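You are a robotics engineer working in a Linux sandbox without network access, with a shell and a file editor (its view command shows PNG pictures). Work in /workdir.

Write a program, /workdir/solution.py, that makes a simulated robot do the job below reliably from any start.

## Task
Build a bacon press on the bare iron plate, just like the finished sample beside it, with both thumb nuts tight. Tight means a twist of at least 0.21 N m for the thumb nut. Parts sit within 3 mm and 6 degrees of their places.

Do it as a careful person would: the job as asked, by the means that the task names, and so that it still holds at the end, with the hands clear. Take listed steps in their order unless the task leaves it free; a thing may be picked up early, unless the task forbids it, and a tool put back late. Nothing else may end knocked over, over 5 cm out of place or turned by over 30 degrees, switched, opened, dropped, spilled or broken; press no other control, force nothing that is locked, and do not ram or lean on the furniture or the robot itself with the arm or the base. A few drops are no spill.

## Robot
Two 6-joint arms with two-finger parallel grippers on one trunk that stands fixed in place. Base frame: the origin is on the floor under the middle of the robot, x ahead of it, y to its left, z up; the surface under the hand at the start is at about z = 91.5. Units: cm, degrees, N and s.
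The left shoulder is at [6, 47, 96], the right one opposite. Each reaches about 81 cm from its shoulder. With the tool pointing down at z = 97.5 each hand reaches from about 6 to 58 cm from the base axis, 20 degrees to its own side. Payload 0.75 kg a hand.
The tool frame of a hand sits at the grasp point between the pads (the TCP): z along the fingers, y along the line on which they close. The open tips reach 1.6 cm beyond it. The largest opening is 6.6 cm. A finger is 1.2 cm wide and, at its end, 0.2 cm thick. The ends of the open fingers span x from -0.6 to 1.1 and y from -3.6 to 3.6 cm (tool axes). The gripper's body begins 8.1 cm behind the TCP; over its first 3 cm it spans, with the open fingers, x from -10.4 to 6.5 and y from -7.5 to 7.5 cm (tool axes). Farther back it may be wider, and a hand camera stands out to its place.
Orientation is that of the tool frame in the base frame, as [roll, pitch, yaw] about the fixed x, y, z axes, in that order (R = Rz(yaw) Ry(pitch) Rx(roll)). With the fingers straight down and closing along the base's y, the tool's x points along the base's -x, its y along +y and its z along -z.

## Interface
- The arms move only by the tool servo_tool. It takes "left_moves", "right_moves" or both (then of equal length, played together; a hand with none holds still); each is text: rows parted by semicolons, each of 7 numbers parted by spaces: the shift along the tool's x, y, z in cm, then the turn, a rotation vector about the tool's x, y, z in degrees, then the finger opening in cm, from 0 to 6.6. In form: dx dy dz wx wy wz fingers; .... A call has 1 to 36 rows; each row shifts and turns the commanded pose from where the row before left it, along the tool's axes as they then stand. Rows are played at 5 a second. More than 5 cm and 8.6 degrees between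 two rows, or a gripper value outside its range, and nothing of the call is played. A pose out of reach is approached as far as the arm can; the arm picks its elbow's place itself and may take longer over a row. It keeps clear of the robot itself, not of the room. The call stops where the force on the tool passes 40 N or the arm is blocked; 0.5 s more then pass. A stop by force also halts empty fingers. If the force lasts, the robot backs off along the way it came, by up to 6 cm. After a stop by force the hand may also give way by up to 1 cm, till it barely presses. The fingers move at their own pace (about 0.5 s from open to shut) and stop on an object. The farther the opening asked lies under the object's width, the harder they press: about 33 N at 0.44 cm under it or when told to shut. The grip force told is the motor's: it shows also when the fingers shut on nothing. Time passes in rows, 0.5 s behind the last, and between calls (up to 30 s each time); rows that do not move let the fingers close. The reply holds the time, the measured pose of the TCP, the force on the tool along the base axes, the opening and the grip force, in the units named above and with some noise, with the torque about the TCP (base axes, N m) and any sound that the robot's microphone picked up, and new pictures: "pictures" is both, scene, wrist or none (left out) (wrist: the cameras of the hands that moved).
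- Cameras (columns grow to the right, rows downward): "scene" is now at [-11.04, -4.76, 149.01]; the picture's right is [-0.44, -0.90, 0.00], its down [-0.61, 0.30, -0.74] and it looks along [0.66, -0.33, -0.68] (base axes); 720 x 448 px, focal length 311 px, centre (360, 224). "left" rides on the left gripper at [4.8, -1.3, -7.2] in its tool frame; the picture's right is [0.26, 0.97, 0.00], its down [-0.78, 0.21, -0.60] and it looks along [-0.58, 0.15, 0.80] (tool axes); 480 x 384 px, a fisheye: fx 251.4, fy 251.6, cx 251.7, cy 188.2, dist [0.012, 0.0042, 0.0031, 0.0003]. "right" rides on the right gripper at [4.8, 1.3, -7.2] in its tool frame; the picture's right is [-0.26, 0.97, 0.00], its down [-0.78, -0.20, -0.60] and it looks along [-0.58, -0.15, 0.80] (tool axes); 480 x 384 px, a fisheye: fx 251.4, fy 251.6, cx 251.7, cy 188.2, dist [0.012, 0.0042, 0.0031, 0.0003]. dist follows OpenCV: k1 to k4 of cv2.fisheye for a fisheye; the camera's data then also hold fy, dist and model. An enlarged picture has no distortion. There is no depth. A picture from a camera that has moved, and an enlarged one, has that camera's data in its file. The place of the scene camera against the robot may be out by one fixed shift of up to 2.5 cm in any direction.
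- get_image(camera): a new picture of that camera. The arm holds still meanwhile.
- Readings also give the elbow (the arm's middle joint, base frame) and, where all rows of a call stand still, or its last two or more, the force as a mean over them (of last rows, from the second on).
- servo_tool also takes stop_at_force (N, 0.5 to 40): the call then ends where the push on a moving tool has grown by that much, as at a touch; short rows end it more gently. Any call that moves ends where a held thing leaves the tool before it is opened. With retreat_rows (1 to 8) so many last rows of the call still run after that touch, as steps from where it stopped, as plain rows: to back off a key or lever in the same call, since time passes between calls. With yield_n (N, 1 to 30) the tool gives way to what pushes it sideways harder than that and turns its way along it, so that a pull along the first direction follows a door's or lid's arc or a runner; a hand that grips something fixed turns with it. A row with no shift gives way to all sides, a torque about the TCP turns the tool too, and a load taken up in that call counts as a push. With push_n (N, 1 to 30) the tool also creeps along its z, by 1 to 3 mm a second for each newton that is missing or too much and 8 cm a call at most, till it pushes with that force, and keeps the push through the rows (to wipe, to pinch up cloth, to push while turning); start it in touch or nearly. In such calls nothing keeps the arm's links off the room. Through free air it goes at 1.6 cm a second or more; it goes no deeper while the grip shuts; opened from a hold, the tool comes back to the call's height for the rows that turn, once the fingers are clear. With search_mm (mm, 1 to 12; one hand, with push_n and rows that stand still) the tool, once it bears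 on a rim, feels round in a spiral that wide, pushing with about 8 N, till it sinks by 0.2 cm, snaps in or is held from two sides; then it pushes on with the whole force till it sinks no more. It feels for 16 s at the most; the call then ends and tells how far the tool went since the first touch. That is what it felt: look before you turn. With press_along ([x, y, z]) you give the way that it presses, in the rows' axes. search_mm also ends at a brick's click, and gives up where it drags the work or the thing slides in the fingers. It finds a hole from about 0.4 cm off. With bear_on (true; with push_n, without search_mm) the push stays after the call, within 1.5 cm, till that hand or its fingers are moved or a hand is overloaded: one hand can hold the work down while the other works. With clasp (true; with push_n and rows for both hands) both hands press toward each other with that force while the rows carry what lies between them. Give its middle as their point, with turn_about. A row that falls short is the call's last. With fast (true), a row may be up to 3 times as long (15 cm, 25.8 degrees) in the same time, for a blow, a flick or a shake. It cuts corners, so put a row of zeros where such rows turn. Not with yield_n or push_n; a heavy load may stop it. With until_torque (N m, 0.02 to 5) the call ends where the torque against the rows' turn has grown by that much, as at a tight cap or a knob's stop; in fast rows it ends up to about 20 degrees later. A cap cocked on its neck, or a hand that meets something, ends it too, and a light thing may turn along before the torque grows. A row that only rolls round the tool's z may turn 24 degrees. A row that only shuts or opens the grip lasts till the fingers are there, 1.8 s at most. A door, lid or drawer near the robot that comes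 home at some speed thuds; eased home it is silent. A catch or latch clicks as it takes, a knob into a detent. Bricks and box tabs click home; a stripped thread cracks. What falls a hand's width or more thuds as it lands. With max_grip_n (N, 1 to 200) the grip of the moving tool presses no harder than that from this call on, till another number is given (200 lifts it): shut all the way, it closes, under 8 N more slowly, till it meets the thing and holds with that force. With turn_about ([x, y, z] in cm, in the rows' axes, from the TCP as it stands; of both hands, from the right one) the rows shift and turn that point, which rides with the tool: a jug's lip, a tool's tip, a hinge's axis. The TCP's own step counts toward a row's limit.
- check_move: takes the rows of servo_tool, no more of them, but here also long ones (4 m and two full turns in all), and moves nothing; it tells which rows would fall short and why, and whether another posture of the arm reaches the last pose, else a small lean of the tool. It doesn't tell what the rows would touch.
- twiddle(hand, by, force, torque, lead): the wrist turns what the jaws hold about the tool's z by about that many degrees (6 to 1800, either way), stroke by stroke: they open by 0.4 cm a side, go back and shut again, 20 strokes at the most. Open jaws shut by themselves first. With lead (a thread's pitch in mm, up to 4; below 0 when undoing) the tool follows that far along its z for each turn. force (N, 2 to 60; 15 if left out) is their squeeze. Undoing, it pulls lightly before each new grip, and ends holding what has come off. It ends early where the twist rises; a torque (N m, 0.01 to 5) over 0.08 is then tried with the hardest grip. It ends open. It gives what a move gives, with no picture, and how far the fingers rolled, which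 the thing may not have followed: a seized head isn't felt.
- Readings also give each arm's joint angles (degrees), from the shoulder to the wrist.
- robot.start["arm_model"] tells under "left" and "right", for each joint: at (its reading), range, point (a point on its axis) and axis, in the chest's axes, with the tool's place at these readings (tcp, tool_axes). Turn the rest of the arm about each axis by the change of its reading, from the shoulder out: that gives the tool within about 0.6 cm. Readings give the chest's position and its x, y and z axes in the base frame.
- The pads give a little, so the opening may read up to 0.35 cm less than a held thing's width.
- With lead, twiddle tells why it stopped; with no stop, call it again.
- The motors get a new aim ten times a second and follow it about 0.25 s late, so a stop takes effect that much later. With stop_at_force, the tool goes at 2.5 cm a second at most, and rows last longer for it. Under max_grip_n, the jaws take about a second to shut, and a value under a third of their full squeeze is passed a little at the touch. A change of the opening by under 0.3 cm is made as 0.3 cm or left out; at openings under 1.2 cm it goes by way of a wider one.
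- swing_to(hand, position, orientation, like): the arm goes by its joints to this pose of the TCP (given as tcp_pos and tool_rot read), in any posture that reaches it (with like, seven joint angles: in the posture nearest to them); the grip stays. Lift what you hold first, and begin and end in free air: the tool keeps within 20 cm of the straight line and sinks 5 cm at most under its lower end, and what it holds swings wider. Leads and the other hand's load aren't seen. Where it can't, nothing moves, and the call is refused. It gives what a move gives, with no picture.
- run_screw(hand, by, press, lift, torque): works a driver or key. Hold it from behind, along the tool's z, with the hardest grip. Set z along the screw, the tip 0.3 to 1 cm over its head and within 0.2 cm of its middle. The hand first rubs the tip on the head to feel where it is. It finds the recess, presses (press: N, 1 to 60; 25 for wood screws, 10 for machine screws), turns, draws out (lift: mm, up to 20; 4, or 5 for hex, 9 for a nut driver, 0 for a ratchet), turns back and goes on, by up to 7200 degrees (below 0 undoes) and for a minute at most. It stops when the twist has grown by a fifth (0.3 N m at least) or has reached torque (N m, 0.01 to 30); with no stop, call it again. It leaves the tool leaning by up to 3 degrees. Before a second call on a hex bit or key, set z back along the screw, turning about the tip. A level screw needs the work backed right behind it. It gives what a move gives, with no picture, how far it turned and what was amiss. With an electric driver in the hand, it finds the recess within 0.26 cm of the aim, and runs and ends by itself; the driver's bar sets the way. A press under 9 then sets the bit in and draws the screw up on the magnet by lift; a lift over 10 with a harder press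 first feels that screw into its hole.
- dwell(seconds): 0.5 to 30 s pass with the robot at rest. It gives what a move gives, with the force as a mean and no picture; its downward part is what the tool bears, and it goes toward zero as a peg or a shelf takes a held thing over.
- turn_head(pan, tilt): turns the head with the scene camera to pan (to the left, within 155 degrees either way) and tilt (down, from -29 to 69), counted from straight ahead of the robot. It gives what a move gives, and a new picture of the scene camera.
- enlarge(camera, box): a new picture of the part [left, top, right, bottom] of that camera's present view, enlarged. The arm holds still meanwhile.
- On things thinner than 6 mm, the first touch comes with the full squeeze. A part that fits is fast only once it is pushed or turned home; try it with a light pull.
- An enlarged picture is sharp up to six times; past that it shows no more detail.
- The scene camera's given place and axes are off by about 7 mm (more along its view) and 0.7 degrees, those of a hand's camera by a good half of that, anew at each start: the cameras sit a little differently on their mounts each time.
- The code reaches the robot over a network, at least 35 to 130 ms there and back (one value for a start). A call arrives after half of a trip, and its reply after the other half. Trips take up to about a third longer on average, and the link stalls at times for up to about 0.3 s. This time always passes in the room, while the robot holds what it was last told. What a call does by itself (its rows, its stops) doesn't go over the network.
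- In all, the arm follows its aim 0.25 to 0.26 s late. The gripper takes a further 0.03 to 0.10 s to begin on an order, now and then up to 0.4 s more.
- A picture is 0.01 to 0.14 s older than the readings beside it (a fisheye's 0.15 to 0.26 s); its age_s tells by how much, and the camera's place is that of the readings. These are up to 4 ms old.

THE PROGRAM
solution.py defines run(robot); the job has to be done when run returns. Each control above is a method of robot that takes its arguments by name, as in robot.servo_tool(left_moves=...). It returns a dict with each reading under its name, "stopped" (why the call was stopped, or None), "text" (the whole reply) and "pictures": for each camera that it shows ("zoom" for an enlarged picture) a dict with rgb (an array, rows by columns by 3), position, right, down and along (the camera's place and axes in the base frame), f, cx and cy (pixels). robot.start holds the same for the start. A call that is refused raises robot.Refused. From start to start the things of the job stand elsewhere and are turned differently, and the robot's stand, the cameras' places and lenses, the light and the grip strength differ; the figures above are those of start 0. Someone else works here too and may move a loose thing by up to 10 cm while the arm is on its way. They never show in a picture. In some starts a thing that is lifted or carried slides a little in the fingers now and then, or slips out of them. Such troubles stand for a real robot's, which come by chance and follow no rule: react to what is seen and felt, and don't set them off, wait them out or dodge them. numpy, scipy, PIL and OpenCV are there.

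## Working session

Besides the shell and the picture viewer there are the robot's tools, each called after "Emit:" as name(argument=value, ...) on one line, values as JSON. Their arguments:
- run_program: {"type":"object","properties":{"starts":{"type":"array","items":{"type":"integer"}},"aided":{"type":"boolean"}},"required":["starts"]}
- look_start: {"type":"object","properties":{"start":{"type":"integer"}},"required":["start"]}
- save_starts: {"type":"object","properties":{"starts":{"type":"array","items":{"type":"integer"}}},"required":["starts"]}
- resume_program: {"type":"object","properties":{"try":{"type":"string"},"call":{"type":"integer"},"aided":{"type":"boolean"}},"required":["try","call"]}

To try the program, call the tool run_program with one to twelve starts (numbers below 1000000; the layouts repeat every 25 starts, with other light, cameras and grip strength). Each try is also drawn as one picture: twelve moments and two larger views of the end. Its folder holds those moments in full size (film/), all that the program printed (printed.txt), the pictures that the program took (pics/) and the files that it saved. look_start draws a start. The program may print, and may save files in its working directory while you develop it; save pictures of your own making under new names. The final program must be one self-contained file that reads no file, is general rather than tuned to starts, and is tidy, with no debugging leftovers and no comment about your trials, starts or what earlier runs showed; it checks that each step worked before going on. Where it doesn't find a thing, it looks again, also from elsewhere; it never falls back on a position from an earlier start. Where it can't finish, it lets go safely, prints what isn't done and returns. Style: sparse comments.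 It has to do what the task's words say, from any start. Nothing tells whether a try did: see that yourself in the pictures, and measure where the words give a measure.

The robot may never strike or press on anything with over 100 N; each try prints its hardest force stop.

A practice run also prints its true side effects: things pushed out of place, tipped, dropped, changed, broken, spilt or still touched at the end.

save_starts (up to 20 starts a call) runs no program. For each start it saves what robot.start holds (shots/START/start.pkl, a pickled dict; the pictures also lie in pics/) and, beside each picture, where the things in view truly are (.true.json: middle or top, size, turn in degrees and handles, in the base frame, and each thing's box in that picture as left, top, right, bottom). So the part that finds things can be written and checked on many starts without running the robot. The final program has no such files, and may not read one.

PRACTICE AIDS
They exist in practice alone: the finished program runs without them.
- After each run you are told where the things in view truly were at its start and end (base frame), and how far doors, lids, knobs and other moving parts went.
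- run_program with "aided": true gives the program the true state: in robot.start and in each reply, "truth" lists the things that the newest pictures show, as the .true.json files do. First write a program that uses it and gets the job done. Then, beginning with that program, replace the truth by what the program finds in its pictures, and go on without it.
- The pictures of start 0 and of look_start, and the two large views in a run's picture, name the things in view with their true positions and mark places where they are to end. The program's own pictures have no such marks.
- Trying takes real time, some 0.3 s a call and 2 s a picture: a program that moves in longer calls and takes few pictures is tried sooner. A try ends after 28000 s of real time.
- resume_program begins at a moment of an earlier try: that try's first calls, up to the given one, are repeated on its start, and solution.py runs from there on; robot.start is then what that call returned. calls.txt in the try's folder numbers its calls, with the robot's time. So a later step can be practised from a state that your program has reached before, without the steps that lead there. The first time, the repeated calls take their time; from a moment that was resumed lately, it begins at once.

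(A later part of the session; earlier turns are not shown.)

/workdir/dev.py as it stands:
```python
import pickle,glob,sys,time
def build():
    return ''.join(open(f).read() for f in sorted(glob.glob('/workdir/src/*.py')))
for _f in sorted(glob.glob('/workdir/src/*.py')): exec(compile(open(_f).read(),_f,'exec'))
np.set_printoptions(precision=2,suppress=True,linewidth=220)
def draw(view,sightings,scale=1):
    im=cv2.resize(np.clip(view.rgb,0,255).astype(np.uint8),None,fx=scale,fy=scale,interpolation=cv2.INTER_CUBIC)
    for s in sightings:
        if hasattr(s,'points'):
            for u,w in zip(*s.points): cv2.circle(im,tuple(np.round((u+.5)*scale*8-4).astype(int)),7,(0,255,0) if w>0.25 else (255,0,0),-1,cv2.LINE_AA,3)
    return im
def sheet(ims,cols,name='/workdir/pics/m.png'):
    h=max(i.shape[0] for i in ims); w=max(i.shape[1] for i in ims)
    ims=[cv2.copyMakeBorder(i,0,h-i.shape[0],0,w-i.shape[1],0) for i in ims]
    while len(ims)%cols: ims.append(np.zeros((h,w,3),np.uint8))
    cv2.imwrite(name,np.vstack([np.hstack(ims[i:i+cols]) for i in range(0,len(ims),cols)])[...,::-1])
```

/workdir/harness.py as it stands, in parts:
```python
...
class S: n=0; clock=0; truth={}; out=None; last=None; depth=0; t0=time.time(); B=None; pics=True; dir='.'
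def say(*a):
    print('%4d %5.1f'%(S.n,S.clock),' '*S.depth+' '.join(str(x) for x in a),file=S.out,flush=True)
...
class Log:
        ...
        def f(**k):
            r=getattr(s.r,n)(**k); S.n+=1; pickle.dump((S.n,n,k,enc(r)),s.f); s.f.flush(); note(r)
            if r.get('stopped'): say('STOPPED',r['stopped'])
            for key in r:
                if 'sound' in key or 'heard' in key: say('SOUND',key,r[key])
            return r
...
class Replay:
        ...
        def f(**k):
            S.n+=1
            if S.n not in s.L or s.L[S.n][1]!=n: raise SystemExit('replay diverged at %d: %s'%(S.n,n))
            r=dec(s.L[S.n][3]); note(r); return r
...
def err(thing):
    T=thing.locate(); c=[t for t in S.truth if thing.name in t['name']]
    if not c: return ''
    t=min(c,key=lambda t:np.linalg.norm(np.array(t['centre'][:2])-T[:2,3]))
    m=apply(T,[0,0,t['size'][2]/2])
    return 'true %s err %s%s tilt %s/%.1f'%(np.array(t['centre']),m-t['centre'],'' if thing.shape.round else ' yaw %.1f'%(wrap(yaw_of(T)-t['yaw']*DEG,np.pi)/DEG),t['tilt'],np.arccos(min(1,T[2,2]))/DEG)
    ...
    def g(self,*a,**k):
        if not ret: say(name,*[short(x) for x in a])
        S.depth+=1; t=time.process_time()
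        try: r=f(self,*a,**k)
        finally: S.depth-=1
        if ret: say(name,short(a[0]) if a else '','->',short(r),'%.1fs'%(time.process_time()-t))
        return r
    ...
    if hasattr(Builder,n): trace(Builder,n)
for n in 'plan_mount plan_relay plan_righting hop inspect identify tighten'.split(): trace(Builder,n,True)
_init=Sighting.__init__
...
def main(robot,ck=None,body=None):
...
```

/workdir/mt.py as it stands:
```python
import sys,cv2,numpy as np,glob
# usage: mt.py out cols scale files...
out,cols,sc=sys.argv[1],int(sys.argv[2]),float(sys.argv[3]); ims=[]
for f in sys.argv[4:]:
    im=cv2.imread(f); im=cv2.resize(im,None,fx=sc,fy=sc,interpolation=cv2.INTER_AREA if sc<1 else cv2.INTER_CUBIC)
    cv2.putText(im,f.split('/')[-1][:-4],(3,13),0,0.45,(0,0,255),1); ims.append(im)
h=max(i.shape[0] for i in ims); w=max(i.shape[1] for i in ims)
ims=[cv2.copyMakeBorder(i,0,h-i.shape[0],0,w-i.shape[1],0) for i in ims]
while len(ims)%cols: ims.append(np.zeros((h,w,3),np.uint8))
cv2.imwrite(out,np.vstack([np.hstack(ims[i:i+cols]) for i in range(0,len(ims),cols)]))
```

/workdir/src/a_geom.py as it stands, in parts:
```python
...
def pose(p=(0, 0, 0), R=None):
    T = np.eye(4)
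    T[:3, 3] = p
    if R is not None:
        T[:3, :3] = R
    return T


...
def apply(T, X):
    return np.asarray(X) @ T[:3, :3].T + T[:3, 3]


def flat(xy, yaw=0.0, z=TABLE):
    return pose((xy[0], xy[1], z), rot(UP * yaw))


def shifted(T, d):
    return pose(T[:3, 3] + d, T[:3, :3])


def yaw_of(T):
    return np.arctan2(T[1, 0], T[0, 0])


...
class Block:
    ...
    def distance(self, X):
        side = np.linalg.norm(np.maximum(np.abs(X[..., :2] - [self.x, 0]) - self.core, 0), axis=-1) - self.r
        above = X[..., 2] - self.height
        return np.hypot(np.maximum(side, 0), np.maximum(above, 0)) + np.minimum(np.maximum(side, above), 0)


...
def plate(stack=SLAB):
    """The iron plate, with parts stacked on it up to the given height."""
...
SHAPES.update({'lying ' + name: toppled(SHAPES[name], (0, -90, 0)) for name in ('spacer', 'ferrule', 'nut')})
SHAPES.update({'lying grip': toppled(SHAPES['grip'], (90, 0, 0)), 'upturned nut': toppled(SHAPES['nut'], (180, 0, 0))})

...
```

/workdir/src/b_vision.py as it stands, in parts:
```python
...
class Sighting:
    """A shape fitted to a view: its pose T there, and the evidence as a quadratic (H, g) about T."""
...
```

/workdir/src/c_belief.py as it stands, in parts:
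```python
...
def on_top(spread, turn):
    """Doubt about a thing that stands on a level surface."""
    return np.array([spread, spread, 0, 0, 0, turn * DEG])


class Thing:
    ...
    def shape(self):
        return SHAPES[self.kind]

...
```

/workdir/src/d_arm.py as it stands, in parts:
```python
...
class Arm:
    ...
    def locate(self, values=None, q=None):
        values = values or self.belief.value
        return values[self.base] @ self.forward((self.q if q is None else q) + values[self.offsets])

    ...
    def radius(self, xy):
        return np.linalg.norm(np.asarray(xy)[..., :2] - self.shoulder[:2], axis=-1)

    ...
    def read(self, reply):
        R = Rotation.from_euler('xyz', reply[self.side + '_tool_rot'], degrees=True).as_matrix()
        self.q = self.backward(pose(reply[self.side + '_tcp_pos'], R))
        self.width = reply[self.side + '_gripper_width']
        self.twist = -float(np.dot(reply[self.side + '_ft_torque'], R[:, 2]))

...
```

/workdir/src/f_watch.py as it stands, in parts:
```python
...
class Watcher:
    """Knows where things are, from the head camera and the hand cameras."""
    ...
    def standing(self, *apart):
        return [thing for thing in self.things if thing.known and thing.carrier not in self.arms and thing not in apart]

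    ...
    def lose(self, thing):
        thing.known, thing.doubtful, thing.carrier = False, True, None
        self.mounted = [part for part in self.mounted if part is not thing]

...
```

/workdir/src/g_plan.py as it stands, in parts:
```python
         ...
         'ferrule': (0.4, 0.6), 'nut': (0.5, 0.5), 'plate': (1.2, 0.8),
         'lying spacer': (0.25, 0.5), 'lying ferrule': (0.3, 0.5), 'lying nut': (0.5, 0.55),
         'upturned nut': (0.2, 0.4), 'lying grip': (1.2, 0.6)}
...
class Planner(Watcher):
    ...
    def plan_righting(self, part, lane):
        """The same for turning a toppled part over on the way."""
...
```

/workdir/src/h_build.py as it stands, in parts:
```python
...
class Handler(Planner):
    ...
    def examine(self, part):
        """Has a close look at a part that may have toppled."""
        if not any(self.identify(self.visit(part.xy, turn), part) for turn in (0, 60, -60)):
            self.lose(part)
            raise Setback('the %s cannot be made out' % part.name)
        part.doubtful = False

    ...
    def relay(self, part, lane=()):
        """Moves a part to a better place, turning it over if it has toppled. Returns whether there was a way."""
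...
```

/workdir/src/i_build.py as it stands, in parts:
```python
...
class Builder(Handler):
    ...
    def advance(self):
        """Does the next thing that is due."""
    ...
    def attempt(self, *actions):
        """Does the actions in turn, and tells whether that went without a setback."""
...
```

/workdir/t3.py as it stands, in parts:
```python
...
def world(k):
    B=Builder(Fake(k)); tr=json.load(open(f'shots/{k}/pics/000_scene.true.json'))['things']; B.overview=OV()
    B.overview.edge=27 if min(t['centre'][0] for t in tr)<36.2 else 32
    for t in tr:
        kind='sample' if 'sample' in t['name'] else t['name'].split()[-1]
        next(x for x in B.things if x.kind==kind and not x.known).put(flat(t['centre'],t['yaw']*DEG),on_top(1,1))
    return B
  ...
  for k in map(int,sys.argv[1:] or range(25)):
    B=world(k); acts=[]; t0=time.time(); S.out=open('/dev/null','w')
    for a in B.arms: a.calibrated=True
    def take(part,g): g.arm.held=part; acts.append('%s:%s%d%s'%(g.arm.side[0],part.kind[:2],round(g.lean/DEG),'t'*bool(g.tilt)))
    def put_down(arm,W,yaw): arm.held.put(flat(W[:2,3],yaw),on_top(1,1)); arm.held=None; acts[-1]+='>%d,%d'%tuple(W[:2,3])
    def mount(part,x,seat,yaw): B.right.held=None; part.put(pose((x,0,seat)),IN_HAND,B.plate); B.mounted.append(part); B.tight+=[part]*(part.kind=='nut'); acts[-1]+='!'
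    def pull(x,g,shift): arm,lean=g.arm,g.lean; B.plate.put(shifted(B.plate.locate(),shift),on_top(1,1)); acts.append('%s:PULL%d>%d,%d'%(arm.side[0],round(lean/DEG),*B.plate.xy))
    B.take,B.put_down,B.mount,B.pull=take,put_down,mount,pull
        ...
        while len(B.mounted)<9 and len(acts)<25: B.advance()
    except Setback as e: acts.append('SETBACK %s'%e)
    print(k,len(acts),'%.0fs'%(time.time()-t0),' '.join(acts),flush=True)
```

```bash
cd /workdir; grep -n -E "Setback|STOPPED|SOUND" runs/016_start{3,16,17}/dev.txt | cut -c1-200; grep -B12 -A3 "STOPPED" runs/016_start16/dev.txt | sed -n '18,40p' | cut -c1-170; cat > t3b.py <<'E'
from t3 import *
import t3
for k in map(int,sys.argv[1:] or range(25)):
    B=world(k); acts=[]; t0=time.time(); S.out=open('/dev/null','w')
    for a in B.arms: a.calibrated=True
    rng=np.random.default_rng(k); topple={'spacer':'lying spacer','ferrule':'lying ferrule','nut':['lying nut','upturned nut'][k%2],'grip':'lying grip'}
    def take(part,g): g.arm.held=part; acts.append('%s:%s%d%s'%(g.arm.side[0],''.join(w[:2] for w in part.kind.split()),round(g.lean/DEG),'t'*bool(g.tilt))); B.flip=np.cos(g.yaw-yaw_of(part.locate()))<0
    def put_down(W,g,righting=False):
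        p=g.arm.held
        if righting: p.kind=RIGHTING[p.kind][0]
        p.put(flat(W[:2,3],g.yaw+np.pi*(B.flip and not righting)),on_top(1,1)); g.arm.held=None; acts[-1]+='%s%d,%d'%('R' if righting else '>',*W[:2,3])
    def mount(part,x,seat,g):
        B.right.held=None
        if part.name in topple:
            part.kind=topple.pop(part.name)
            for _ in range(200):
                W=flat(part.xy+rng.normal(size=2)*3,rng.uniform(0,6.28) if part.shape.small else yaw_of(part.locate()))
                if min(t.distance(apply(W,part.shape.foot)).min() for t in B.standing(part))>0.3 and W[0,3]>30: break
            part.put(W,on_top(1,1)); acts[-1]+='*'; return
        part.put(pose((x,0,seat)),IN_HAND,B.plate); B.mounted.append(part); B.tight+=[part]*(part.kind=='nut'); acts[-1]+='!'
    def pull(x,g,shift): arm,lean=g.arm,g.lean; B.plate.put(shifted(B.plate.locate(),shift),on_top(1,1)); acts.append('%s:PULL%d>%d,%d'%(arm.side[0],round(lean/DEG),*B.plate.xy))
    B.take,B.put_down,B.mount,B.pull=take,put_down,mount,pull
    try:
        while len(B.mounted)<9 and len(acts)<40: B.advance()
    except Setback as e: acts.append('SETBACK %s'%e)
    i=next((i for i,a in enumerate(acts) if '*' in a),0)
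    print(k,len(acts),'%.0fs'%(time.time()-t0),' '.join(a for a in acts[i:] if '!' not in a),flush=True)
E
(timeout 500 python3 t3b.py 0 1 2 3 4 5 > /tmp/a.txt 2>&1 & timeout 500 python3 t3b.py 6 7 8 9 10 11 > /tmp/b.txt 2>&1; wait); cat /tmp/a.txt /tmp/b.txt
```

```text
runs/016_start3/dev.txt:38:  23  32.2 PRINT Setback: the ferrule is not where it was.
runs/016_start3/dev.txt:54:  37  51.0   STOPPED stopped in row 5 (right hand): the held thing left the tool; the commanded pose is now the measured one
runs/016_start3/dev.txt:56:  37  51.0 PRINT Setback: the right arm stopped (stopped in row 5 (right hand): the held thing left the tool; the commanded pose is now the measured one).
runs/016_start3/dev.txt:99:  74  97.5   STOPPED stopped in row 3 (right hand): the held thing left the tool; the commanded pose is now the measured one
runs/016_start3/dev.txt:101:  74  97.5 PRINT Setback: the right arm stopped (stopped in row 3 (right hand): the held thing left the tool; the commanded pose is now the measured one).
runs/016_start3/dev.txt:172: 140 190.3  STOPPED stopped in row 5 (right hand): the force on the tool passed its limit at 40 N (the readings are from after the stop); the commanded pose is now the meas
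runs/016_start3/dev.txt:174: 140 190.3 PRINT Setback: the right arm stopped (stopped in row 5 (right hand): the force on the tool passed its limit at 40 N (the readings are from after the stop); the c
runs/016_start3/dev.txt:176: 141 191.5  STOPPED stopped in row 4 (right hand): the force on the tool passed its limit at 40 N (the readings are from after the stop); the commanded pose is now the meas
runs/016_start3/dev.txt:178: 141 191.5 PRINT Setback: the right arm stopped (stopped in row 4 (right hand): the force on the tool passed its limit at 40 N (the readings are from after the stop); the c
runs/016_start3/dev.txt:180: 142 192.8  STOPPED stopped in row 4 (right hand): the force on the tool passed its limit at 40 N (the readings are from after the stop); the commanded pose is now the meas
runs/016_start3/dev.txt:182: 142 192.8 PRINT Setback: the right arm stopped (stopped in row 4 (right hand): the force on the tool passed its limit at 40 N (the readings are from after the stop); the c
runs/016_start16/dev.txt:200: 171 243.5 PRINT Setback: the fingers do not get down to the weight.
runs/016_start16/dev.txt:375: 328 431.7  STOPPED stopped in row 1 (left hand): the force on the tool passed its limit at 41 N (the readings are from after the stop); the commanded pose is now the meas
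runs/016_start16/dev.txt:377: 328 431.7 PRINT Setback: the fingers missed the shield.
runs/016_start16/dev.txt:556: 485 621.8   STOPPED stopped in row 8 (right hand): the held thing left the tool; the commanded pose is now the measured one
runs/016_start16/dev.txt:557: 485 621.8   SOUND heard thud
runs/016_start16/dev.txt:559: 485 621.8 PRINT Setback: the right arm stopped (stopped in row 8 (right hand): the held thing left the tool; the commanded pose is now the measured one).
runs/016_start16/dev.txt:567: 491 625.5 PRINT Setback: no grip can be reached.
runs/016_start16/dev.txt:573: 495 625.5 PRINT Setback: no grip can be reached.
runs/016_start16/dev.txt:579: 499 625.5 PRINT Setback: no grip can be reached.
runs/016_start17/dev.txt:209: 173 261.0   STOPPED stopped in row 3 (right hand): the held thing left the tool; the commanded pose is now the measured one
runs/016_start17/dev.txt:211: 173 261.0 PRINT Setback: the right arm stopped (stopped in row 3 (right hand): the held thing left the tool; the commanded pose is now the measured one).
runs/016_start17/dev.txt:608: 531 759.7   STOPPED stopped in row 22 (right hand): the torque grew by the amount asked; the commanded pose is now the measured one
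runs/016_start17/dev.txt:615: 538 770.5   STOPPED stopped in row 3 (right hand): the torque grew by the amount asked; the commanded pose is now the measured one
runs/016_start17/dev.txt:709: 631 927.1   STOPPED stopped in row 22 (right hand): the torque grew by the amount asked; the commanded pose is now the measured one
runs/016_start17/dev.txt:716: 638 937.0   STOPPED stopped in row 3 (right hand): the torque grew by the amount asked; the commanded pose is now the measured one
runs/016_start17/dev.txt:725: 646 946.2 PRINT Setback: the fingers missed the nut.
runs/016_start17/dev.txt:740: 661 969.5  STOPPED stopped in row 2 (right hand): the torque grew by the amount asked; the commanded pose is now the measured one
 476 607.6 plan_mount grip[ 43.9 -51.9] -> (0.22,grip[ 43.9 -51.9],(0.04,right,-0.01,0.00,-0.00),1.03) 0.0s
 476 607.6 take grip[ 43.9 -51.9] (0.04,right,-0.01,0.00,-0.00)
 477 612.7  go r 11 [ 44.42 -51.84  97.76] miss [0.14 0.02 0.01] [ 0.2  0.4 -0.5 -0.3  0.3  0.4] F [ 1. -1.  5.] w 4.35
 478 612.7  see grip OK 0.84 0.87 sd [0.4  0.37 0.19] d [ 0.18 -0.06  0.01] [ 0.  -0.1 -0.2] true [ 43.8 -51.5  92.5] err [ 0.25 -0.41 -0.  ] yaw -0.6 tilt 0/0.0
 479 614.3  go r 3 [ 44.26 -51.97  94.55] miss [-0.14 -0.05  0.1 ] [-0.1 -0.2  0.1  0.   0.3 -0.2] F [1. 2. 5.] w 4.35
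 480 614.3  see grip OK 0.81 0.84 sd [0.08 0.07 0.12] d [ 0.01  0.01 -0.01] [ 0.  -0.1  0. ] true [ 43.8 -51.5  92.5] err [ 0.23 -0.41 -0.  ] yaw -0.6 tilt 0/0.0
 481 615.9  go r 3 [ 44.29 -51.92  93.63] miss [-0.09 -0.01  0.08] [ 0.  -0.2  0.1 -0.1  0.1 -0. ] F [ 1. -2.  9.] w 4.35
 482 617.4  grip 0.0 w 2.7 33.2 moved [ 0.02  0.01 -0.01]
 483 618.8  go r 3 [ 44.23 -51.8   96.68] miss [-0.09  0.11  0.06] [ 0.1 -0.3  0.2  0.1 -0.1  0.2] F [ 2. -0. -8.] w 2.7
 484 618.8  see grip OK 0.87 0.67 sd [0.15 0.15 0.34] d [ 0.05 -0.01  0.03] [-0.   0.  -0.1] true [ 43.7 -51.4  95.5] err [ 0.29 -0.43  0.12] yaw 0.3 tilt 0/0.1
 484 618.8 mount grip[ 44.  -51.8] 0 7.70 1.03
 484 618.8  thread grip[ 44.  -51.8] 0 f
 485 621.8   STOPPED stopped in row 8 (right hand): the held thing left the tool; the commanded pose is now the measured one
 485 621.8   SOUND heard thud
 485 621.8   go r 15 [ 45.11 -43.06 108.43] miss [  3.31 -14.25   2.64] [-21.3  -1.4  -3.2   0.    4.8  15.8] F [-2. -0.  0.] w 0.0
 485 621.8 PRINT Setback: the right arm stopped (stopped in row 8 (right hand): the held thing left the tool; the commanded pose is now the measured one).
Traceback (most recent call last):
  File "/workdir/harness.py", line 92, in follow
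    try: return _follow(self,path,*a,**k)
                ~~~~~~~^^^^^^^^^^^^^^^^^^
  File "/workdir/src/d_arm.py", line 157, in follow
    stopped = self.play(orders + orders[-1:])
  File "/workdir/src/d_arm.py", line 129, in play
    reply = self.robot.servo_tool(**{self.side + '_moves': text}, **options)
            ^^^^^^^^^^^^^^^^^^^^^
AttributeError: 'Fake' object has no attribute 'servo_tool'

During handling of the above exception, another exception occurred:

Traceback (most recent call last):
  File "/workdir/t3b.py", line 24, in <module>
    while len(B.mounted)<9 and len(acts)<40: B.advance()
                                             ~~~~~~~~~^^
  File "/workdir/src/i_build.py", line 183, in advance
    return self.seek(thing)
           ~~~~~~~~~^^^^^^^
  File "/workdir/src/i_build.py", line 156, in seek
    self.scout(thing)
    ~~~~~~~~~~^^^^^^^
  File "/workdir/harness.py", line 59, in g
    try: r=f(self,*a,**k)
           ~^^^^^^^^^^^^^
  File "/workdir/src/h_build.py", line 69, in scout
    self.scan(self.visit(xy, turn), thing)
              ~~~~~~~~~~^^^^^^^^^^
  File "/workdir/src/h_build.py", line 54, in visit
    self.overlook(arm, xy, turn)
    ~~~~~~~~~~~~~^^^^^^^^^^^^^^^
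  File "/workdir/src/h_build.py", line 27, in overlook
    self.travel(arm, pose(T[:3, 3], facing(heading(xy - T[:2, 3]), lean * DEG)))
    ~~~~~~~~~~~^^^^^^^^^^^^^^^^^^^^^^^^^^^^^^^^^^^^^^^^^^^^^^^^^^^^^^^^^^^^^^^^^
  File "/workdir/src/h_build.py", line 16, in travel
    arm.follow(path[1:-1] + [path[-1] + (path[-2:][0] - path[-1]) * share for share in (0.4, 0.12, 0)])
    ~~~~~~~~~~^^^^^^^^^^^^^^^^^^^^^^^^^^^^^^^^^^^^^^^^^^^^^^^^^^^^^^^^^^^^^^^^^^^^^^^^^^^^^^^^^^^^^^^^^
  File "/workdir/harness.py", line 94, in follow
    T=self.locate(); say('go',self.side[0],len(path),T[:3,3],'miss',(T-self.locate(q=path[-1]))[:3,3],((self.q-path[-1])/DEG).round(1),'F',np.array(S.last.get(self.side+'_force',0)).round(0),'w',self.width)
                                                                                                                                                    ^^^^^^^^^^
AttributeError: 'NoneType' object has no attribute 'get'
Traceback (most recent call last):
  File "/workdir/harness.py", line 92, in follow
    try: return _follow(self,path,*a,**k)
                ~~~~~~~^^^^^^^^^^^^^^^^^^
  File "/workdir/src/d_arm.py", line 157, in follow
    stopped = self.play(orders + orders[-1:])
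  File "/workdir/src/d_arm.py", line 129, in play
    reply = self.robot.servo_tool(**{self.side + '_moves': text}, **options)
            ^^^^^^^^^^^^^^^^^^^^^
AttributeError: 'Fake' object has no attribute 'servo_tool'

During handling of the above exception, another exception occurred:

Traceback (most recent call last):
  File "/workdir/t3b.py", line 24, in <module>
    while len(B.mounted)<9 and len(acts)<40: B.advance()
                                             ~~~~~~~~~^^
  File "/workdir/src/i_build.py", line 183, in advance
    return self.seek(thing)
           ~~~~~~~~~^^^^^^^
  File "/workdir/src/i_build.py", line 156, in seek
    self.scout(thing)
    ~~~~~~~~~~^^^^^^^
  File "/workdir/harness.py", line 59, in g
    try: r=f(self,*a,**k)
           ~^^^^^^^^^^^^^
  File "/workdir/src/h_build.py", line 69, in scout
    self.scan(self.visit(xy, turn), thing)
              ~~~~~~~~~~^^^^^^^^^^
  File "/workdir/src/h_build.py", line 54, in visit
    self.overlook(arm, xy, turn)
    ~~~~~~~~~~~~~^^^^^^^^^^^^^^^
  File "/workdir/src/h_build.py", line 27, in overlook
    self.travel(arm, pose(T[:3, 3], facing(heading(xy - T[:2, 3]), lean * DEG)))
    ~~~~~~~~~~~^^^^^^^^^^^^^^^^^^^^^^^^^^^^^^^^^^^^^^^^^^^^^^^^^^^^^^^^^^^^^^^^^
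  File "/workdir/src/h_build.py", line 16, in travel
    arm.follow(path[1:-1] + [path[-1] + (path[-2:][0] - path[-1]) * share for share in (0.4, 0.12, 0)])
    ~~~~~~~~~~^^^^^^^^^^^^^^^^^^^^^^^^^^^^^^^^^^^^^^^^^^^^^^^^^^^^^^^^^^^^^^^^^^^^^^^^^^^^^^^^^^^^^^^^^
  File "/workdir/harness.py", line 94, in follow
    T=self.locate(); say('go',self.side[0],len(path),T[:3,3],'miss',(T-self.locate(q=path[-1]))[:3,3],((self.q-path[-1])/DEG).round(1),'F',np.array(S.last.get(self.side+'_force',0)).round(0),'w',self.width)
                                                                                                                                                    ^^^^^^^^^^
AttributeError: 'NoneType' object has no attribute 'get'
```

```bash
cd /workdir; sed -i 's/    rng=np.random/    B.sought=list(B.things); rng=np.random/' t3b.py; (timeout 500 python3 t3b.py 0 1 2 3 4 5 > /tmp/a.txt 2>&1 & timeout 500 python3 t3b.py 6 7 8 9 10 11 > /tmp/b.txt 2>&1; wait); cat /tmp/a.txt /tmp/b.txt | cut -c1-330 | tail -20
```

```text
0 23 26s r:sp0* r:lysp0>42,-42 r:lysp50R46,-42 r:fe0* r:lyfe0>44,-44 r:lyfe42R48,-44 r:gr0* r:lygr0R52,-46 r:nu0* l:lynu45R32,-10
1 23 25s r:sp0* r:lysp0>44,-54 r:lysp50R44,-58 l:sh15>42,0 r:fe0* r:lyfe42R42,-42 r:gr0* r:lygr0R52,-46 r:nu0* r:upnu50R32,-4 r:lynu45R32,-8
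2 30 28s r:sp0* r:sp30>36,-8 r:lysp0>44,-44 r:lysp50R46,-40 l:sh45>42,-10 r:fe0* r:lyfe42R42,-46 r:gr0* r:lygr0R50,-56 r:nu0* r:nu15>36,-8 r:lynu0>52,-50 r:lynu45R48,-50
3 29 24s r:sp0* r:sp30>44,-16 r:lysp50R54,-50 l:sh30>36,-10 r:fe0* r:lyfe0>54,-40 r:lyfe42R50,-40 r:gr0* r:lygr0R42,-48 r:nu15>32,-8 r:nu0* r:nu15>38,-10 r:upnu50R32,-6 r:lynu45R32,-10
4 24 17s r:sp0* r:sp30>46,-18 r:lysp0>42,-50 r:lysp50R42,-54 l:sh0>36,2 r:fe0* r:lyfe42R54,-44 r:gr0* r:lygr0R50,-32 r:nu0* r:lynu45R44,-42
5 26 22s r:sp0* r:lysp0>42,-40 r:lysp50R50,-32 l:sh0>36,2 r:fe0* r:fe45>52,-30 r:lyfe42R48,-32 r:gr0* r:lygr0R50,-38 r:nu0* r:upnu50R46,-46 r:lynu45R42,-46
6 26 33s r:sp0* r:sp30>40,-12 r:lysp15>40,-12 r:lysp50R36,-14 l:sh0>36,2 r:fe0* r:lyfe0>34,-14 r:lyfe42R38,-14 r:gr0* r:lygr0R42,-46 r:nu0* r:lynu0>32,-6 r:lynu45R32,-10
7 28 25s r:sp0* r:lysp0>54,-48 r:lysp50R54,-52 l:sh30>36,-6 r:fe0* r:lyfe42R44,-38 r:gr0* r:lygr0R54,-38 r:nu0* l:nu0>32,0 r:upnu50R44,-48 r:lynu45R44,-52
8 20 16s r:sp0* r:sp30>54,-44 r:lysp0>42,-54 r:lysp50R42,-58 l:sh0>36,4 r:fe0* r:lyfe42R42,-54 r:gr15* SETBACK no grip can be reached
9 28 24s r:sp0* r:sp30>54,-38 r:lysp0>42,-56 r:lysp50R42,-60 l:sh30>42,-6 r:fe0* r:lyfe42R44,-40 r:gr0* r:lygr0R54,-44 r:nu0* r:nu15>36,-6 r:upnu50R44,-50 r:lynu45R44,-54
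10 25 16s r:sp0* r:sp30>54,-40 r:lysp50R42,-52 l:sh0>36,4 r:fe0* r:lyfe42R42,-40 r:gr0* r:lygr15>54,-40 r:lygr0R54,-44 r:nu0* r:lynu0>52,-34 r:lynu45R52,-38
11 24 20s r:sp0* r:sp30>30,-4 r:lysp0>54,-48 r:lysp50R54,-52 l:sh0>32,2 r:fe0* r:lyfe42R54,-46 r:gr0* r:lygr0R54,-38 r:nu0* r:upnu50R50,-54 r:lynu45R46,-54
```

```bash
cd /workdir; cat > solution.py <<'E'
import sys; sys.path.insert(0,'/workdir')
from harness import *
def body(B):
    B.attempt(B.survey,B.advance); B.attempt(B.go_home,B.survey)
    near=lambda name:sorted([t for t in B.things if t.name==name and t.known],key=lambda t:abs(B.right.radius(t.xy)-42))
    nuts=near('nut'); done=[]
    for part,up in ((near('spacer')[0],0),(near('ferrule')[0],0),(nuts[0],1),(nuts[-1],0)):
        name=part.name
        for i in range(3):
            RIGHTING[name]=('lying '+name,50,-38,0)
            ok=B.plan_righting(part,()); 
            if not ok: del RIGHTING[name]
            B.attempt(lambda:B.relay(part)); RIGHTING.pop(name,None)
            if part.kind!=name: part.put(part.locate()@HALF_TURN,on_top(0.4,3)); break
            B.attempt(B.go_home,B.survey)
        if up and part.kind=='lying nut':
            B.attempt(B.go_home,B.survey); B.attempt(lambda:B.examine(part))
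            if part.kind=='lying nut':
                keep=RIGHTING['lying nut']; RIGHTING['lying nut']=('upturned nut',50,-38,0); f=B.room_to_right
                B.room_to_right=lambda arm,p,W,*a: f(arm,p,W@HALF_TURN,*a)
                B.attempt(lambda:B.relay(part)); RIGHTING['lying nut']=keep; del B.room_to_right
        say('TOPPLED',part.kind); B.lose(part); done.append(part); B.attempt(B.go_home,B.survey)
    def nxt():
        for p in done:
            if B.right.held or B.left.held or not p.known or p.doubtful: return B.advance()
        for p in done:
            if p.kind in RIGHTING and B.relay(p): return
        B.over=True
    for i in range(26):
        B.attempt(B.go_home,B.survey,nxt)
        if hasattr(B,'over') or B.setbacks>6: break
def run(robot): main(robot,body=body)
E
python3 - <<'E'
s=open('/workdir/harness.py').read()
s+='''
_identify=Watcher.identify
def identify(self,arm,part):
    S.fits=[]; _i=Sighting.__init__
    def i2(s,view,shape,*a,**k): _i(s,view,shape,*a,**k); S.fits.append((next(k for k in SHAPES if SHAPES[k] is shape),s,view))
    Sighting.__init__=i2
    try: return _identify(self,arm,part)
    finally:
        Sighting.__init__=_i; best={}
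        for k,s,v in S.fits[:-1]:
            if k not in best or s.score>best[k].score: best[k]=s
        say('IDENT',part.kind,{k:'%.2f/%.2f'%(s.score,s.seen) for k,s in best.items()},err(part))
Watcher.identify=identify
'''
s=s.replace("'plan_mount plan_relay plan_righting hop inspect identify tighten'","'plan_mount plan_relay plan_righting hop inspect tighten'")
open('/workdir/harness.py','w').write(s)
E
python3 -c "import solution"
```

```text
(no output)
```

Emit:
run_program(starts=[29,30,32,35,36], aided=true)

```text
start 29: the program ran to its end; ended at 79 s after 40 calls; force stops 1, the hardest at 40 N; side effects: none; picture: runs/018_start29/film.png
truly, at the start (base frame, cm): bacon press plate middle [45.4, -8.0, 96.9], turned -89.0 degrees; press weight middle [42.0, 13.3, 92.1], turned -94.0 degrees; copper heat shield middle [34.2, 11.0, 92.0], turned -83.0 degrees; walnut grip middle [48.1, -29.7, 92.5], turned -86.0 degrees; steel spacer middle [58.7, -13.2, 93.2], turned 5.0 degrees; brass ferrule middle [34.5, -13.7, 92.3], turned 39.0 degrees; steel spacer middle [39.5, -38.9, 93.2], turned 27.0 degrees; brass ferrule middle [41.9, -33.0, 92.3], turned -61.0 degrees; thumb nut middle [31.4, -4.7, 92.2], turned 120.0 degrees; thumb nut middle [36.1, -22.0, 92.2], turned -81.0 degrees
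truly, at the end (base frame, cm): bacon press plate middle [45.4, -8.0, 96.9], turned -89.0 degrees; press weight middle [42.0, 13.3, 92.1], turned -94.0 degrees; copper heat shield middle [34.2, 11.0, 92.0], turned -83.0 degrees; walnut grip middle [48.1, -29.7, 92.5], turned -86.0 degrees; steel spacer middle [58.7, -13.2, 93.2], turned 5.0 degrees; brass ferrule middle [34.5, -13.7, 92.3], turned 39.0 degrees; steel spacer middle [41.3, -41.9, 92.4], turned 46.0 degrees; brass ferrule middle [41.9, -33.0, 92.3], turned -61.0 degrees; thumb nut middle [31.4, -4.7, 92.2], turned 120.0 degrees; thumb nut middle [36.1, -22.0, 92.2], turned -81.0 degrees; sealed bacon pack middle [84.7, -60.8, 98.1]
Setback: the right arm stopped (stopped in row 8 (right hand): the force on the tool passed its limit at 40 N 
Setback: a move is out of the right arm's reach.
Setback: a move is out of the right arm's reach.
Setback: a move is out of the right arm's reach.
Setback: a move is out of the right arm's reach.
Setback: a move is out of the right arm's reach.
Setback: a move is out of the right arm's reach.
Setback: a move is out of the right arm's reach.
Setback: a move is out of the right arm's reach.
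Setback: a move is out of the right arm's reach.
Setback: a move is out of the right arm's reach.
Setback: a move is out of the right arm's reach.
Setback: a move is out of the right arm's reach.
Setback: a move is out of the right arm's reach.
Setback: a move is out of the right arm's reach.
Setback: a move is out of the right arm's reach.
Setback: a move is out of the right arm's reach.
Setback: a move is out of the right arm's reach.
Setback: a move is out of the right arm's reach.
Setback: a move is out of the right arm's reach.
Setback: a move is out of the right arm's reach.
Setback: a move is out of the right arm's reach.

start 30: the program ran to its end; ended at 67 s after 36 calls; force stops 0; side effects: bp spacer1 on the floor; picture: runs/018_start30/film.png
truly, at the start (base frame, cm): bacon press plate middle [44.2, -2.7, 96.9], turned -84.0 degrees; press weight middle [44.6, 19.3, 92.1], turned 78.0 degrees; copper heat shield middle [35.4, 18.8, 92.0], turned -106.0 degrees; walnut grip middle [43.0, -21.7, 92.5], turned -97.0 degrees; steel spacer middle [49.3, -32.8, 93.2], turned 38.0 degrees; brass ferrule middle [60.9, -3.0, 92.3], turned -157.0 degrees; steel spacer middle [33.2, -14.0, 93.2], turned -34.0 degrees; brass ferrule middle [43.1, -33.0, 92.3], turned 27.0 degrees; thumb nut middle [35.3, 3.2, 92.2], turned 174.0 degrees; thumb nut middle [30.0, -1.1, 92.2], turned -101.0 degrees
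truly, at the end (base frame, cm): bacon press plate middle [44.2, -2.7, 96.9], turned -84.0 degrees; press weight middle [44.6, 19.3, 92.1], turned 78.0 degrees; copper heat shield middle [35.4, 18.8, 92.0], turned -106.0 degrees; walnut grip middle [43.0, -21.7, 92.5], turned -97.0 degrees; steel spacer middle [49.3, -32.8, 93.2], turned 38.0 degrees; brass ferrule middle [60.9, -3.0, 92.3], turned -157.0 degrees; steel spacer middle [29.8, -18.0, 93.5], turned -70.0 degrees; brass ferrule middle [43.1, -33.0, 92.3], turned 27.0 degrees; thumb nut middle [35.3, 3.2, 92.2], turned 174.0 degrees; thumb nut middle [30.0, -1.1, 92.2], turned -101.0 degrees
Setback: a move is out of the right arm's reach.
Setback: a move is out of the right arm's reach.
Setback: a move is out of the right arm's reach.
Setback: a move is out of the right arm's reach.
Setback: a move is out of the right arm's reach.
Setback: a move is out of the right arm's reach.
Setback: a move is out of the right arm's reach.
Setback: a move is out of the right arm's reach.
Setback: a move is out of the right arm's reach.
Setback: a move is out of the right arm's reach.
Setback: a move is out of the right arm's reach.
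Setback: a move is out of the right arm's reach.
Setback: a move is out of the right arm's reach.
Setback: a move is out of the right arm's reach.
Setback: a move is out of the right arm's reach.
Setback: a move is out of the right arm's reach.
Setback: a move is out of the right arm's reach.
Setback: a move is out of the right arm's reach.
Setback: a move is out of the right arm's reach.
Setback: a move is out of the right arm's reach.
Setback: a move is out of the right arm's reach.
Setback: a move is out of the right arm's reach.
Setback: a move is out of the right arm's reach.
Setback: a move is out of the right arm's reach.
Setback: a move is out of the right arm's reach.
Setback: a move is out of the right arm's reach.
Setback: a move is out of the right arm's reach.
Setback: a move is out of the right arm's reach.
Setback: a move is out of the right arm's reach.

start 32: the program ran to its end; ended at 145 s after 77 calls; force stops 1, the hardest at 41 N; side effects: none; picture: runs/018_start32/film.png
truly, at the start (base frame, cm): bacon press plate middle [52.5, 2.3, 96.9], turned -154.0 degrees; press weight middle [43.5, 19.5, 92.1], turned -76.0 degrees; copper heat shield middle [32.9, 27.1, 92.0], turned 79.0 degrees; walnut grip middle [46.4, -17.0, 92.5], turned -125.0 degrees; steel spacer middle [45.4, -26.8, 93.2], turned 40.0 degrees; brass ferrule middle [35.1, 2.7, 92.3], turned -128.0 degrees; steel spacer middle [31.9, -11.2, 93.2], turned 15.0 degrees; brass ferrule middle [35.9, -30.2, 92.3], turned 147.0 degrees; thumb nut middle [29.7, 17.0, 92.2], turned -5.0 degrees; thumb nut middle [38.7, -4.2, 92.2], turned 32.0 degrees; finished sample press middle [56.5, 22.5, 97.1], turned -90.0 degrees
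truly, at the end (base frame, cm): bacon press plate middle [52.5, 2.3, 96.9], turned -154.0 degrees; press weight middle [43.5, 19.5, 92.1], turned -76.0 degrees; copper heat shield middle [32.9, 27.1, 92.0], turned 79.0 degrees; walnut grip middle [46.4, -17.0, 92.5], turned -125.0 degrees; steel spacer middle [45.4, -26.8, 93.2], turned 40.0 degrees; brass ferrule middle [35.1, 2.7, 92.3], turned -128.0 degrees; steel spacer middle [35.9, -10.3, 92.4], turned 67.0 degrees; brass ferrule middle [39.6, -32.3, 92.5], turned 67.0 degrees; thumb nut middle [29.7, 17.0, 92.2], turned -5.0 degrees; thumb nut middle [38.7, -4.2, 92.2], turned 32.0 degrees; finished sample press middle [56.5, 22.5, 97.1], turned -90.0 degrees
Setback: the right arm stopped (stopped in row 4 (right hand): the force on the tool passed its limit at 41 N 
Setback: a move is out of the right arm's reach.
Setback: a move is out of the right arm's reach.
Setback: a move is out of the right arm's reach.
Setback: a move is out of the right arm's reach.
Setback: a move is out of the right arm's reach.
Setback: a move is out of the right arm's reach.
Setback: a move is out of the right arm's reach.
Setback: a move is out of the right arm's reach.
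Setback: a move is out of the right arm's reach.
Setback: a move is out of the right arm's reach.
Setback: a move is out of the right arm's reach.
Setback: a move is out of the right arm's reach.
Setback: a move is out of the right arm's reach.
Setback: a move is out of the right arm's reach.

start 35: the program ran to its end; ended at 79 s after 40 calls; force stops 1, the hardest at 40 N; side effects: none; picture: runs/018_start35/film.png
truly, at the start (base frame, cm): bacon press plate middle [43.2, -11.1, 96.9], turned -89.0 degrees; press weight middle [44.2, 8.5, 92.1], turned -116.0 degrees; copper heat shield middle [34.1, 9.6, 92.0], turned -101.0 degrees; walnut grip middle [53.1, -21.4, 92.5], turned -108.0 degrees; steel spacer middle [34.4, -42.4, 93.2], turned 144.0 degrees; brass ferrule middle [37.4, -26.5, 92.3], turned -107.0 degrees; steel spacer middle [58.2, -9.9, 93.2], turned -113.0 degrees; brass ferrule middle [44.9, -44.8, 92.3], turned 119.0 degrees; thumb nut middle [35.0, -3.5, 92.2], turned -101.0 degrees; thumb nut middle [35.2, -8.5, 92.2], turned -177.0 degrees
truly, at the end (base frame, cm): bacon press plate middle [43.2, -11.1, 96.9], turned -89.0 degrees; press weight middle [44.2, 8.5, 92.1], turned -116.0 degrees; copper heat shield middle [34.1, 9.6, 92.0], turned -101.0 degrees; walnut grip middle [53.1, -21.4, 92.5], turned -108.0 degrees; steel spacer middle [40.7, -33.0, 92.4], turned 69.0 degrees; brass ferrule middle [37.4, -26.5, 92.3], turned -107.0 degrees; steel spacer middle [58.2, -9.9, 93.2], turned -113.0 degrees; brass ferrule middle [44.9, -44.8, 92.3], turned 119.0 degrees; thumb nut middle [35.0, -3.5, 92.2], turned -101.0 degrees; thumb nut middle [35.2, -8.5, 92.2], turned -177.0 degrees; finished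 sample press middle [56.5, 7.5, 97.1], turned -90.0 degrees; serving platter middle [78.0, -1.0, 92.9], turned -90.0 degrees
Setback: the right arm stopped (stopped in row 10 (right hand): the force on the tool passed its limit at 40 N
Setback: a move is out of the right arm's reach.
Setback: a move is out of the right arm's reach.
Setback: a move is out of the right arm's reach.
Setback: a move is out of the right arm's reach.
Setback: a move is out of the right arm's reach.
Setback: a move is out of the right arm's reach.
Setback: a move is out of the right arm's reach.
Setback: a move is out of the right arm's reach.
Setback: a move is out of the right arm's reach.
Setback: a move is out of the right arm's reach.
Setback: a move is out of the right arm's reach.
Setback: a move is out of the right arm's reach.
Setback: a move is out of the right arm's reach.
Setback: a move is out of the right arm's reach.
Setback: a move is out of the right arm's reach.
Setback: a move is out of the right arm's reach.
Setback: a move is out of the right arm's reach.
Setback: a move is out of the right arm's reach.
Setback: a move is out of the right arm's reach.
Setback: a move is out of the right arm's reach.
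Setback: a move is out of the right arm's reach.

start 36: the program ran to its end; ended at 123 s after 64 calls; force stops 1, the hardest at 40 N; side effects: none; picture: runs/018_start36/film.png
truly, at the start (base frame, cm): bacon press plate middle [41.6, -10.9, 96.9], turned -91.0 degrees; press weight middle [43.7, 10.1, 92.1], turned -88.0 degrees; copper heat shield middle [35.4, 11.0, 92.0], turned -99.0 degrees; walnut grip middle [51.3, -32.8, 92.5], turned -102.0 degrees; steel spacer middle [59.2, -12.5, 93.2], turned 151.0 degrees; brass ferrule middle [57.6, -34.7, 92.3], turned -104.0 degrees; steel spacer middle [56.5, -43.5, 93.2], turned -123.0 degrees; brass ferrule middle [39.2, -42.7, 92.3], turned -169.0 degrees; thumb nut middle [32.3, -10.6, 92.2], turned -55.0 degrees; thumb nut middle [39.5, -24.5, 92.2], turned -68.0 degrees
truly, at the end (base frame, cm): bacon press plate middle [41.6, -10.9, 96.9], turned -91.0 degrees; press weight middle [43.7, 10.1, 92.1], turned -88.0 degrees; copper heat shield middle [35.4, 11.0, 92.0], turned -99.0 degrees; walnut grip middle [51.3, -32.8, 92.5], turned -102.0 degrees; steel spacer middle [59.2, -12.5, 93.2], turned 151.0 degrees; brass ferrule middle [57.6, -34.7, 92.3], turned -104.0 degrees; steel spacer middle [54.5, -45.8, 92.4], turned 161.0 degrees; brass ferrule middle [42.5, -45.3, 92.5], turned -135.0 degrees; thumb nut middle [32.3, -10.6, 92.2], turned -55.0 degrees; thumb nut middle [39.5, -24.5, 92.2], turned -68.0 degrees; sealed bacon pack middle [84.7, -65.8, 98.1]
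Setback: the right arm stopped (stopped in row 8 (right hand): the force on the tool passed its limit at 40 N 
Setback: a move is out of the right arm's reach.
Setback: a move is out of the right arm's reach.
Setback: a move is out of the right arm's reach.
Setback: a move is out of the right arm's reach.
Setback: a move is out of the right arm's reach.
Setback: a move is out of the right arm's reach.
Setback: a move is out of the right arm's reach.
Setback: a move is out of the right arm's reach.
Setback: a move is out of the right arm's reach.
Setback: a move is out of the right arm's reach.
Setback: a move is out of the right arm's reach.
Setback: a move is out of the right arm's reach.
Setback: a move is out of the right arm's reach.
Setback: a move is out of the right arm's reach.
```

```bash
cd /workdir; for s in 29 30 35 32; do echo "== $s"; grep -v "PRINT Setback: a move" runs/018_start$s/dev.txt | grep -v -E "recover|survey|offsets|plan_r|TOPPLED" | tail -n 12 | cut -c1-200; done; python3 mt.py pics/m.png 4 0.5 runs/018_start29/film/*0[6-9]*.png runs/018_start30/film/*1[0-2]*.png 2>&1 | tail -1; ls runs/018_start29/film | tr '\n' ' '
```

```text
== 29
  30  53.9  see spacer OK 0.60 0.75 sd [0.17 0.09 0.31] d [0.01 0.   0.01] [0.2 0.1 0. ] true [ 41.5 -41.7  95.7] err [ 0.44 -0.3   0.14] tilt 89/88.6
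  31  55.7  go r 3 [ 42.75 -42.91  93.29] miss [-0.1  -0.04 -0.08] [-0.   0.2 -0.  -0.1  0.3 -0.2] F [ 4. -2.  5.] w 1.78
  32  56.9  go r 2 [ 42.82 -42.91  93.03] miss [-0.03 -0.04  0.31] [-0.  -0.1 -0.4  0.   0.8 -0. ] F [ 8. -4. 13.] w 1.78
  32  56.9  let_go right T[ 42.  -42.   91.5] [0.4  0.4  0.   0.   0.   0.05]
  33  57.8   grip 3.5 w 3.4 0.2 moved [-0.11 -0.12 -0.13]
  34  59.4  go r 4 [ 45.11 -45.42  97.15] miss [-0.07  0.05 -0.14] [ 0.1  0.1  0.2 -0.1  0.  -0.1] F [-18.   3.  -3.] w 3.49
  35  60.6 go r 13 [ 45.38 -45.54 106.99] miss [ 15.38   1.46 -12.  ] [ -8.7  44.3 -24.4  26.7  10.   45.6] F [-3.  2. -8.] w 3.49
  39  60.6 take ferrule[ 35.  -13.8] (4.63,right,0.33,0.87,0.00)
  40  79.4  STOPPED stopped in row 8 (right hand): the force on the tool passed its limit at 40 N (the readings are from after the stop); the commanded pose is now the measured one
  40  79.4  go r 27 [ 52.88 -44.76  96.26] miss [ 21.1  -29.87   0.2 ] [-81.3  52.3 -77.9 118.   81.  -25. ] F [2. 0. 4.] w 3.8
  40  79.4 PRINT Setback: the right arm stopped (stopped in row 8 (right hand): the force on the tool passed its limit at 40 N (the readings are from after the stop); the commanded pose is now the mea
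  40  79.4 end real 255
== 30
  28  53.6  grip 0.0 w 1.85 30.8 moved [-0.    0.04  0.04]
  29  55.3  go r 4 [ 33.4  -13.66  97.54] miss [-0.08  0.11  0.04] [ 0.3  0.1 -0.1 -0.4  0.4  0.3] F [  2.  -1. -10.] w 1.85
  30  55.3  see spacer OK 0.61 0.73 sd [0.19 0.16 0.34] d [-0.03  0.03  0.14] [ 0.1 -0.4 -0.1] true [ 33.2 -13.9  96.3] err [0.61 0.3  0.05] tilt 0/0.6
  30  55.3 put_down T[ 36.  -22.   91.5] (4.50,right,0.00,-0.66,0.00) True
  31  60.2  go r 24 [ 36.38 -21.51 107.11] miss [-0.78  0.5  10.61] [  2.3  -5.3 -13.8  -0.1  13.1  10.6] F [-18. -11.  -9.] w 1.85
  32  60.2  see spacer OK 0.60 0.73 sd [0.18 0.09 0.31] d [-0.02  0.01  0.01] [ 0.2 -0.1  0.1] true [ 34.9 -21.7 106.6] err [0.36 0.21 0.07] tilt 82/82.0
  33  61.5  go r 14 [ 36.35 -21.52 107.19] miss [-0.8   0.48 13.83] [  2.2  -7.  -17.2   0.5  17.9  12.3] F [-17.  -9. -10.] w 1.85
  35  66.1  go r 49 [ 36.74 -21.63 103.61] miss [-0.41  0.38 10.9 ] [  1.5  -7.1 -11.1   0.1  12.8   8.7] F [-2. -0.  3.] w 1.85
  35  66.1  let_go right T[ 36.  -22.   91.5] [0.4  0.4  0.   0.   0.   0.05]
  36  67.1   SOUND heard thud
  36  67.1   grip 3.5 w 3.44 0.0 moved [ 0.01 -0.06 -0.15]
  36  67.1 end real 232
== 35
  30  54.8  see spacer OK 0.60 0.74 sd [0.18 0.09 0.31] d [-0.01  0.01  0.01] [ 0.1  0.3 -0. ] true [ 40.7 -33.2  95.7] err [-0.57 -0.91  0.23] tilt 89/89.2
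  31  56.6  go r 3 [ 41.02 -34.47  93.51] miss [-0.01  0.01  0.07] [ 0.  -0.  -0.1 -0.   0.2 -0.2] F [ 4. -0.  4.] w 1.86
  32  58.0  go r 3 [ 41.11 -34.44  93.1 ] miss [0.08 0.04 0.31] [-0.  -0.1 -0.4  0.1  0.4 -0.1] F [ 6.  0. 11.] w 1.86
  32  58.0  let_go right T[ 40.  -34.   91.5] [0.4  0.4  0.   0.   0.   0.05]
  33  58.8   grip 3.5 w 3.36 0.2 moved [0.05 0.23 0.02]
  34  60.5  go r 4 [ 44.27 -35.64  97.31] miss [-0.04 -0.04 -0.21] [-0.   0.2  0.2 -0.1 -0.1 -0.3] F [-18.  -1.  -4.] w 3.46
  35  61.9 go r 12 [ 44.24 -35.53 106.77] miss [ 14.24  11.48 -12.21] [  7.4  46.7 -28.3  23.8  12.2  39. ] F [ -6.   0. -12.] w 3.46
  39  61.9 take ferrule[ 44.3 -46. ] (4.71,right,0.81,0.87,-0.00)
  40  79.3  STOPPED stopped in row 10 (right hand): the force on the tool passed its limit at 40 N (the readings are from after the stop); the commanded pose is now the measured one
  40  79.3  go r 25 [ 52.45 -30.84  97.01] miss [10.54 17.63  0.95] [ 29.4  63.9 -99.1  -4.5  69.9 191.9] F [10.  2.  7.] w 3.78
  40  79.3 PRINT Setback: the right arm stopped (stopped in row 10 (right hand): the force on the tool passed its limit at 40 N (the readings are from after the stop); the commanded pose is now the me
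  40  79.3 end real 251
== 32
  65 134.7  see nut OK 0.71 1.00 sd [0.56 0.44 0.45] d [-0.06 -0.14 -0.2 ] [-0.2  0.1  0. ] true [38.7 -4.2 92.2] err [0.17 0.88 0.05] tilt 0/0.0
  67 136.8  go r 22 [ 46.62 -31.47 103.62] miss [ 10.95 -29.44   7.53] [-63.7  -2.7 -13.4  81.7  37.8 -52.9] F [-12.  -2.  -5.] w 4.44
  68 136.8  see nut OK 0.72 1.00 sd [0.18 0.27 0.22] d [-0.02  0.01 -0.04] [-0.   0.1 -0. ] true [38.7 -4.2 92.2] err [0.16 0.89 0.05] tilt 0/0.0
  70 139.1  go r 22 [ 45.35 -31.51 101.76] miss [  9.69 -29.49   5.67] [-62.   -2.9  -9.3  77.5  37.9 -55.9] F [-6. -2. -5.] w 4.44
  71 139.1  see nut OK 0.72 1.00 sd [0.16 0.24 0.21] d [0.04 0.   0.01] [-0.  0. -0.] true [38.7 -4.2 92.2] err [0.18 0.9  0.05] tilt 0/0.0
  73 141.4  go r 22 [ 43.5  -32.15  99.15] miss [  7.83 -30.15   3.05] [-60.6  -3.1  -2.7  72.4  37.3 -60.4] F [-3. -1. -4.] w 4.44
  75 143.4  go r 21 [ 40.11 -35.36  95.99] miss [  2.45 -32.56   1.69] [-58.7  -4.1   5.9  65.7  41.9 -70.4] F [7. 3. 1.] w 4.44
  76 143.4  see nut FAIL 0.00 0.00 sd [0.23 0.23 0.24] d [0. 0. 0.] [0. 0. 0.] true [38.7 -4.2 92.2] err [0.18 0.9  0.05] tilt 0/0.0
  77 144.8  STOPPED stopped in row 4 (right hand): the force on the tool passed its limit at 41 N (the readings are from after the stop); the commanded pose is now the measured one
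  77 144.8  go r 132 [ 36.79 -39.5   95.42] miss [ -1.51 -36.43   1.71] [-58.7  -8.3  15.9  55.4  42.5 -84.1] F [-13.  -3.  -0.] w 4.44
  77 144.8 PRINT Setback: the right arm stopped (stopped in row 4 (right hand): the force on the tool passed its limit at 41 N (the readings are from after the stop); the commanded pose is now the mea
  77 144.8 end real 325
00_0s.png 01_1s.png 02_6s.png 03_13s.png 04_19s.png 05_41s.png 06_41s.png 07_47s.png 08_54s.png 09_59s.png 10_79s.png 11_79s.png 
```

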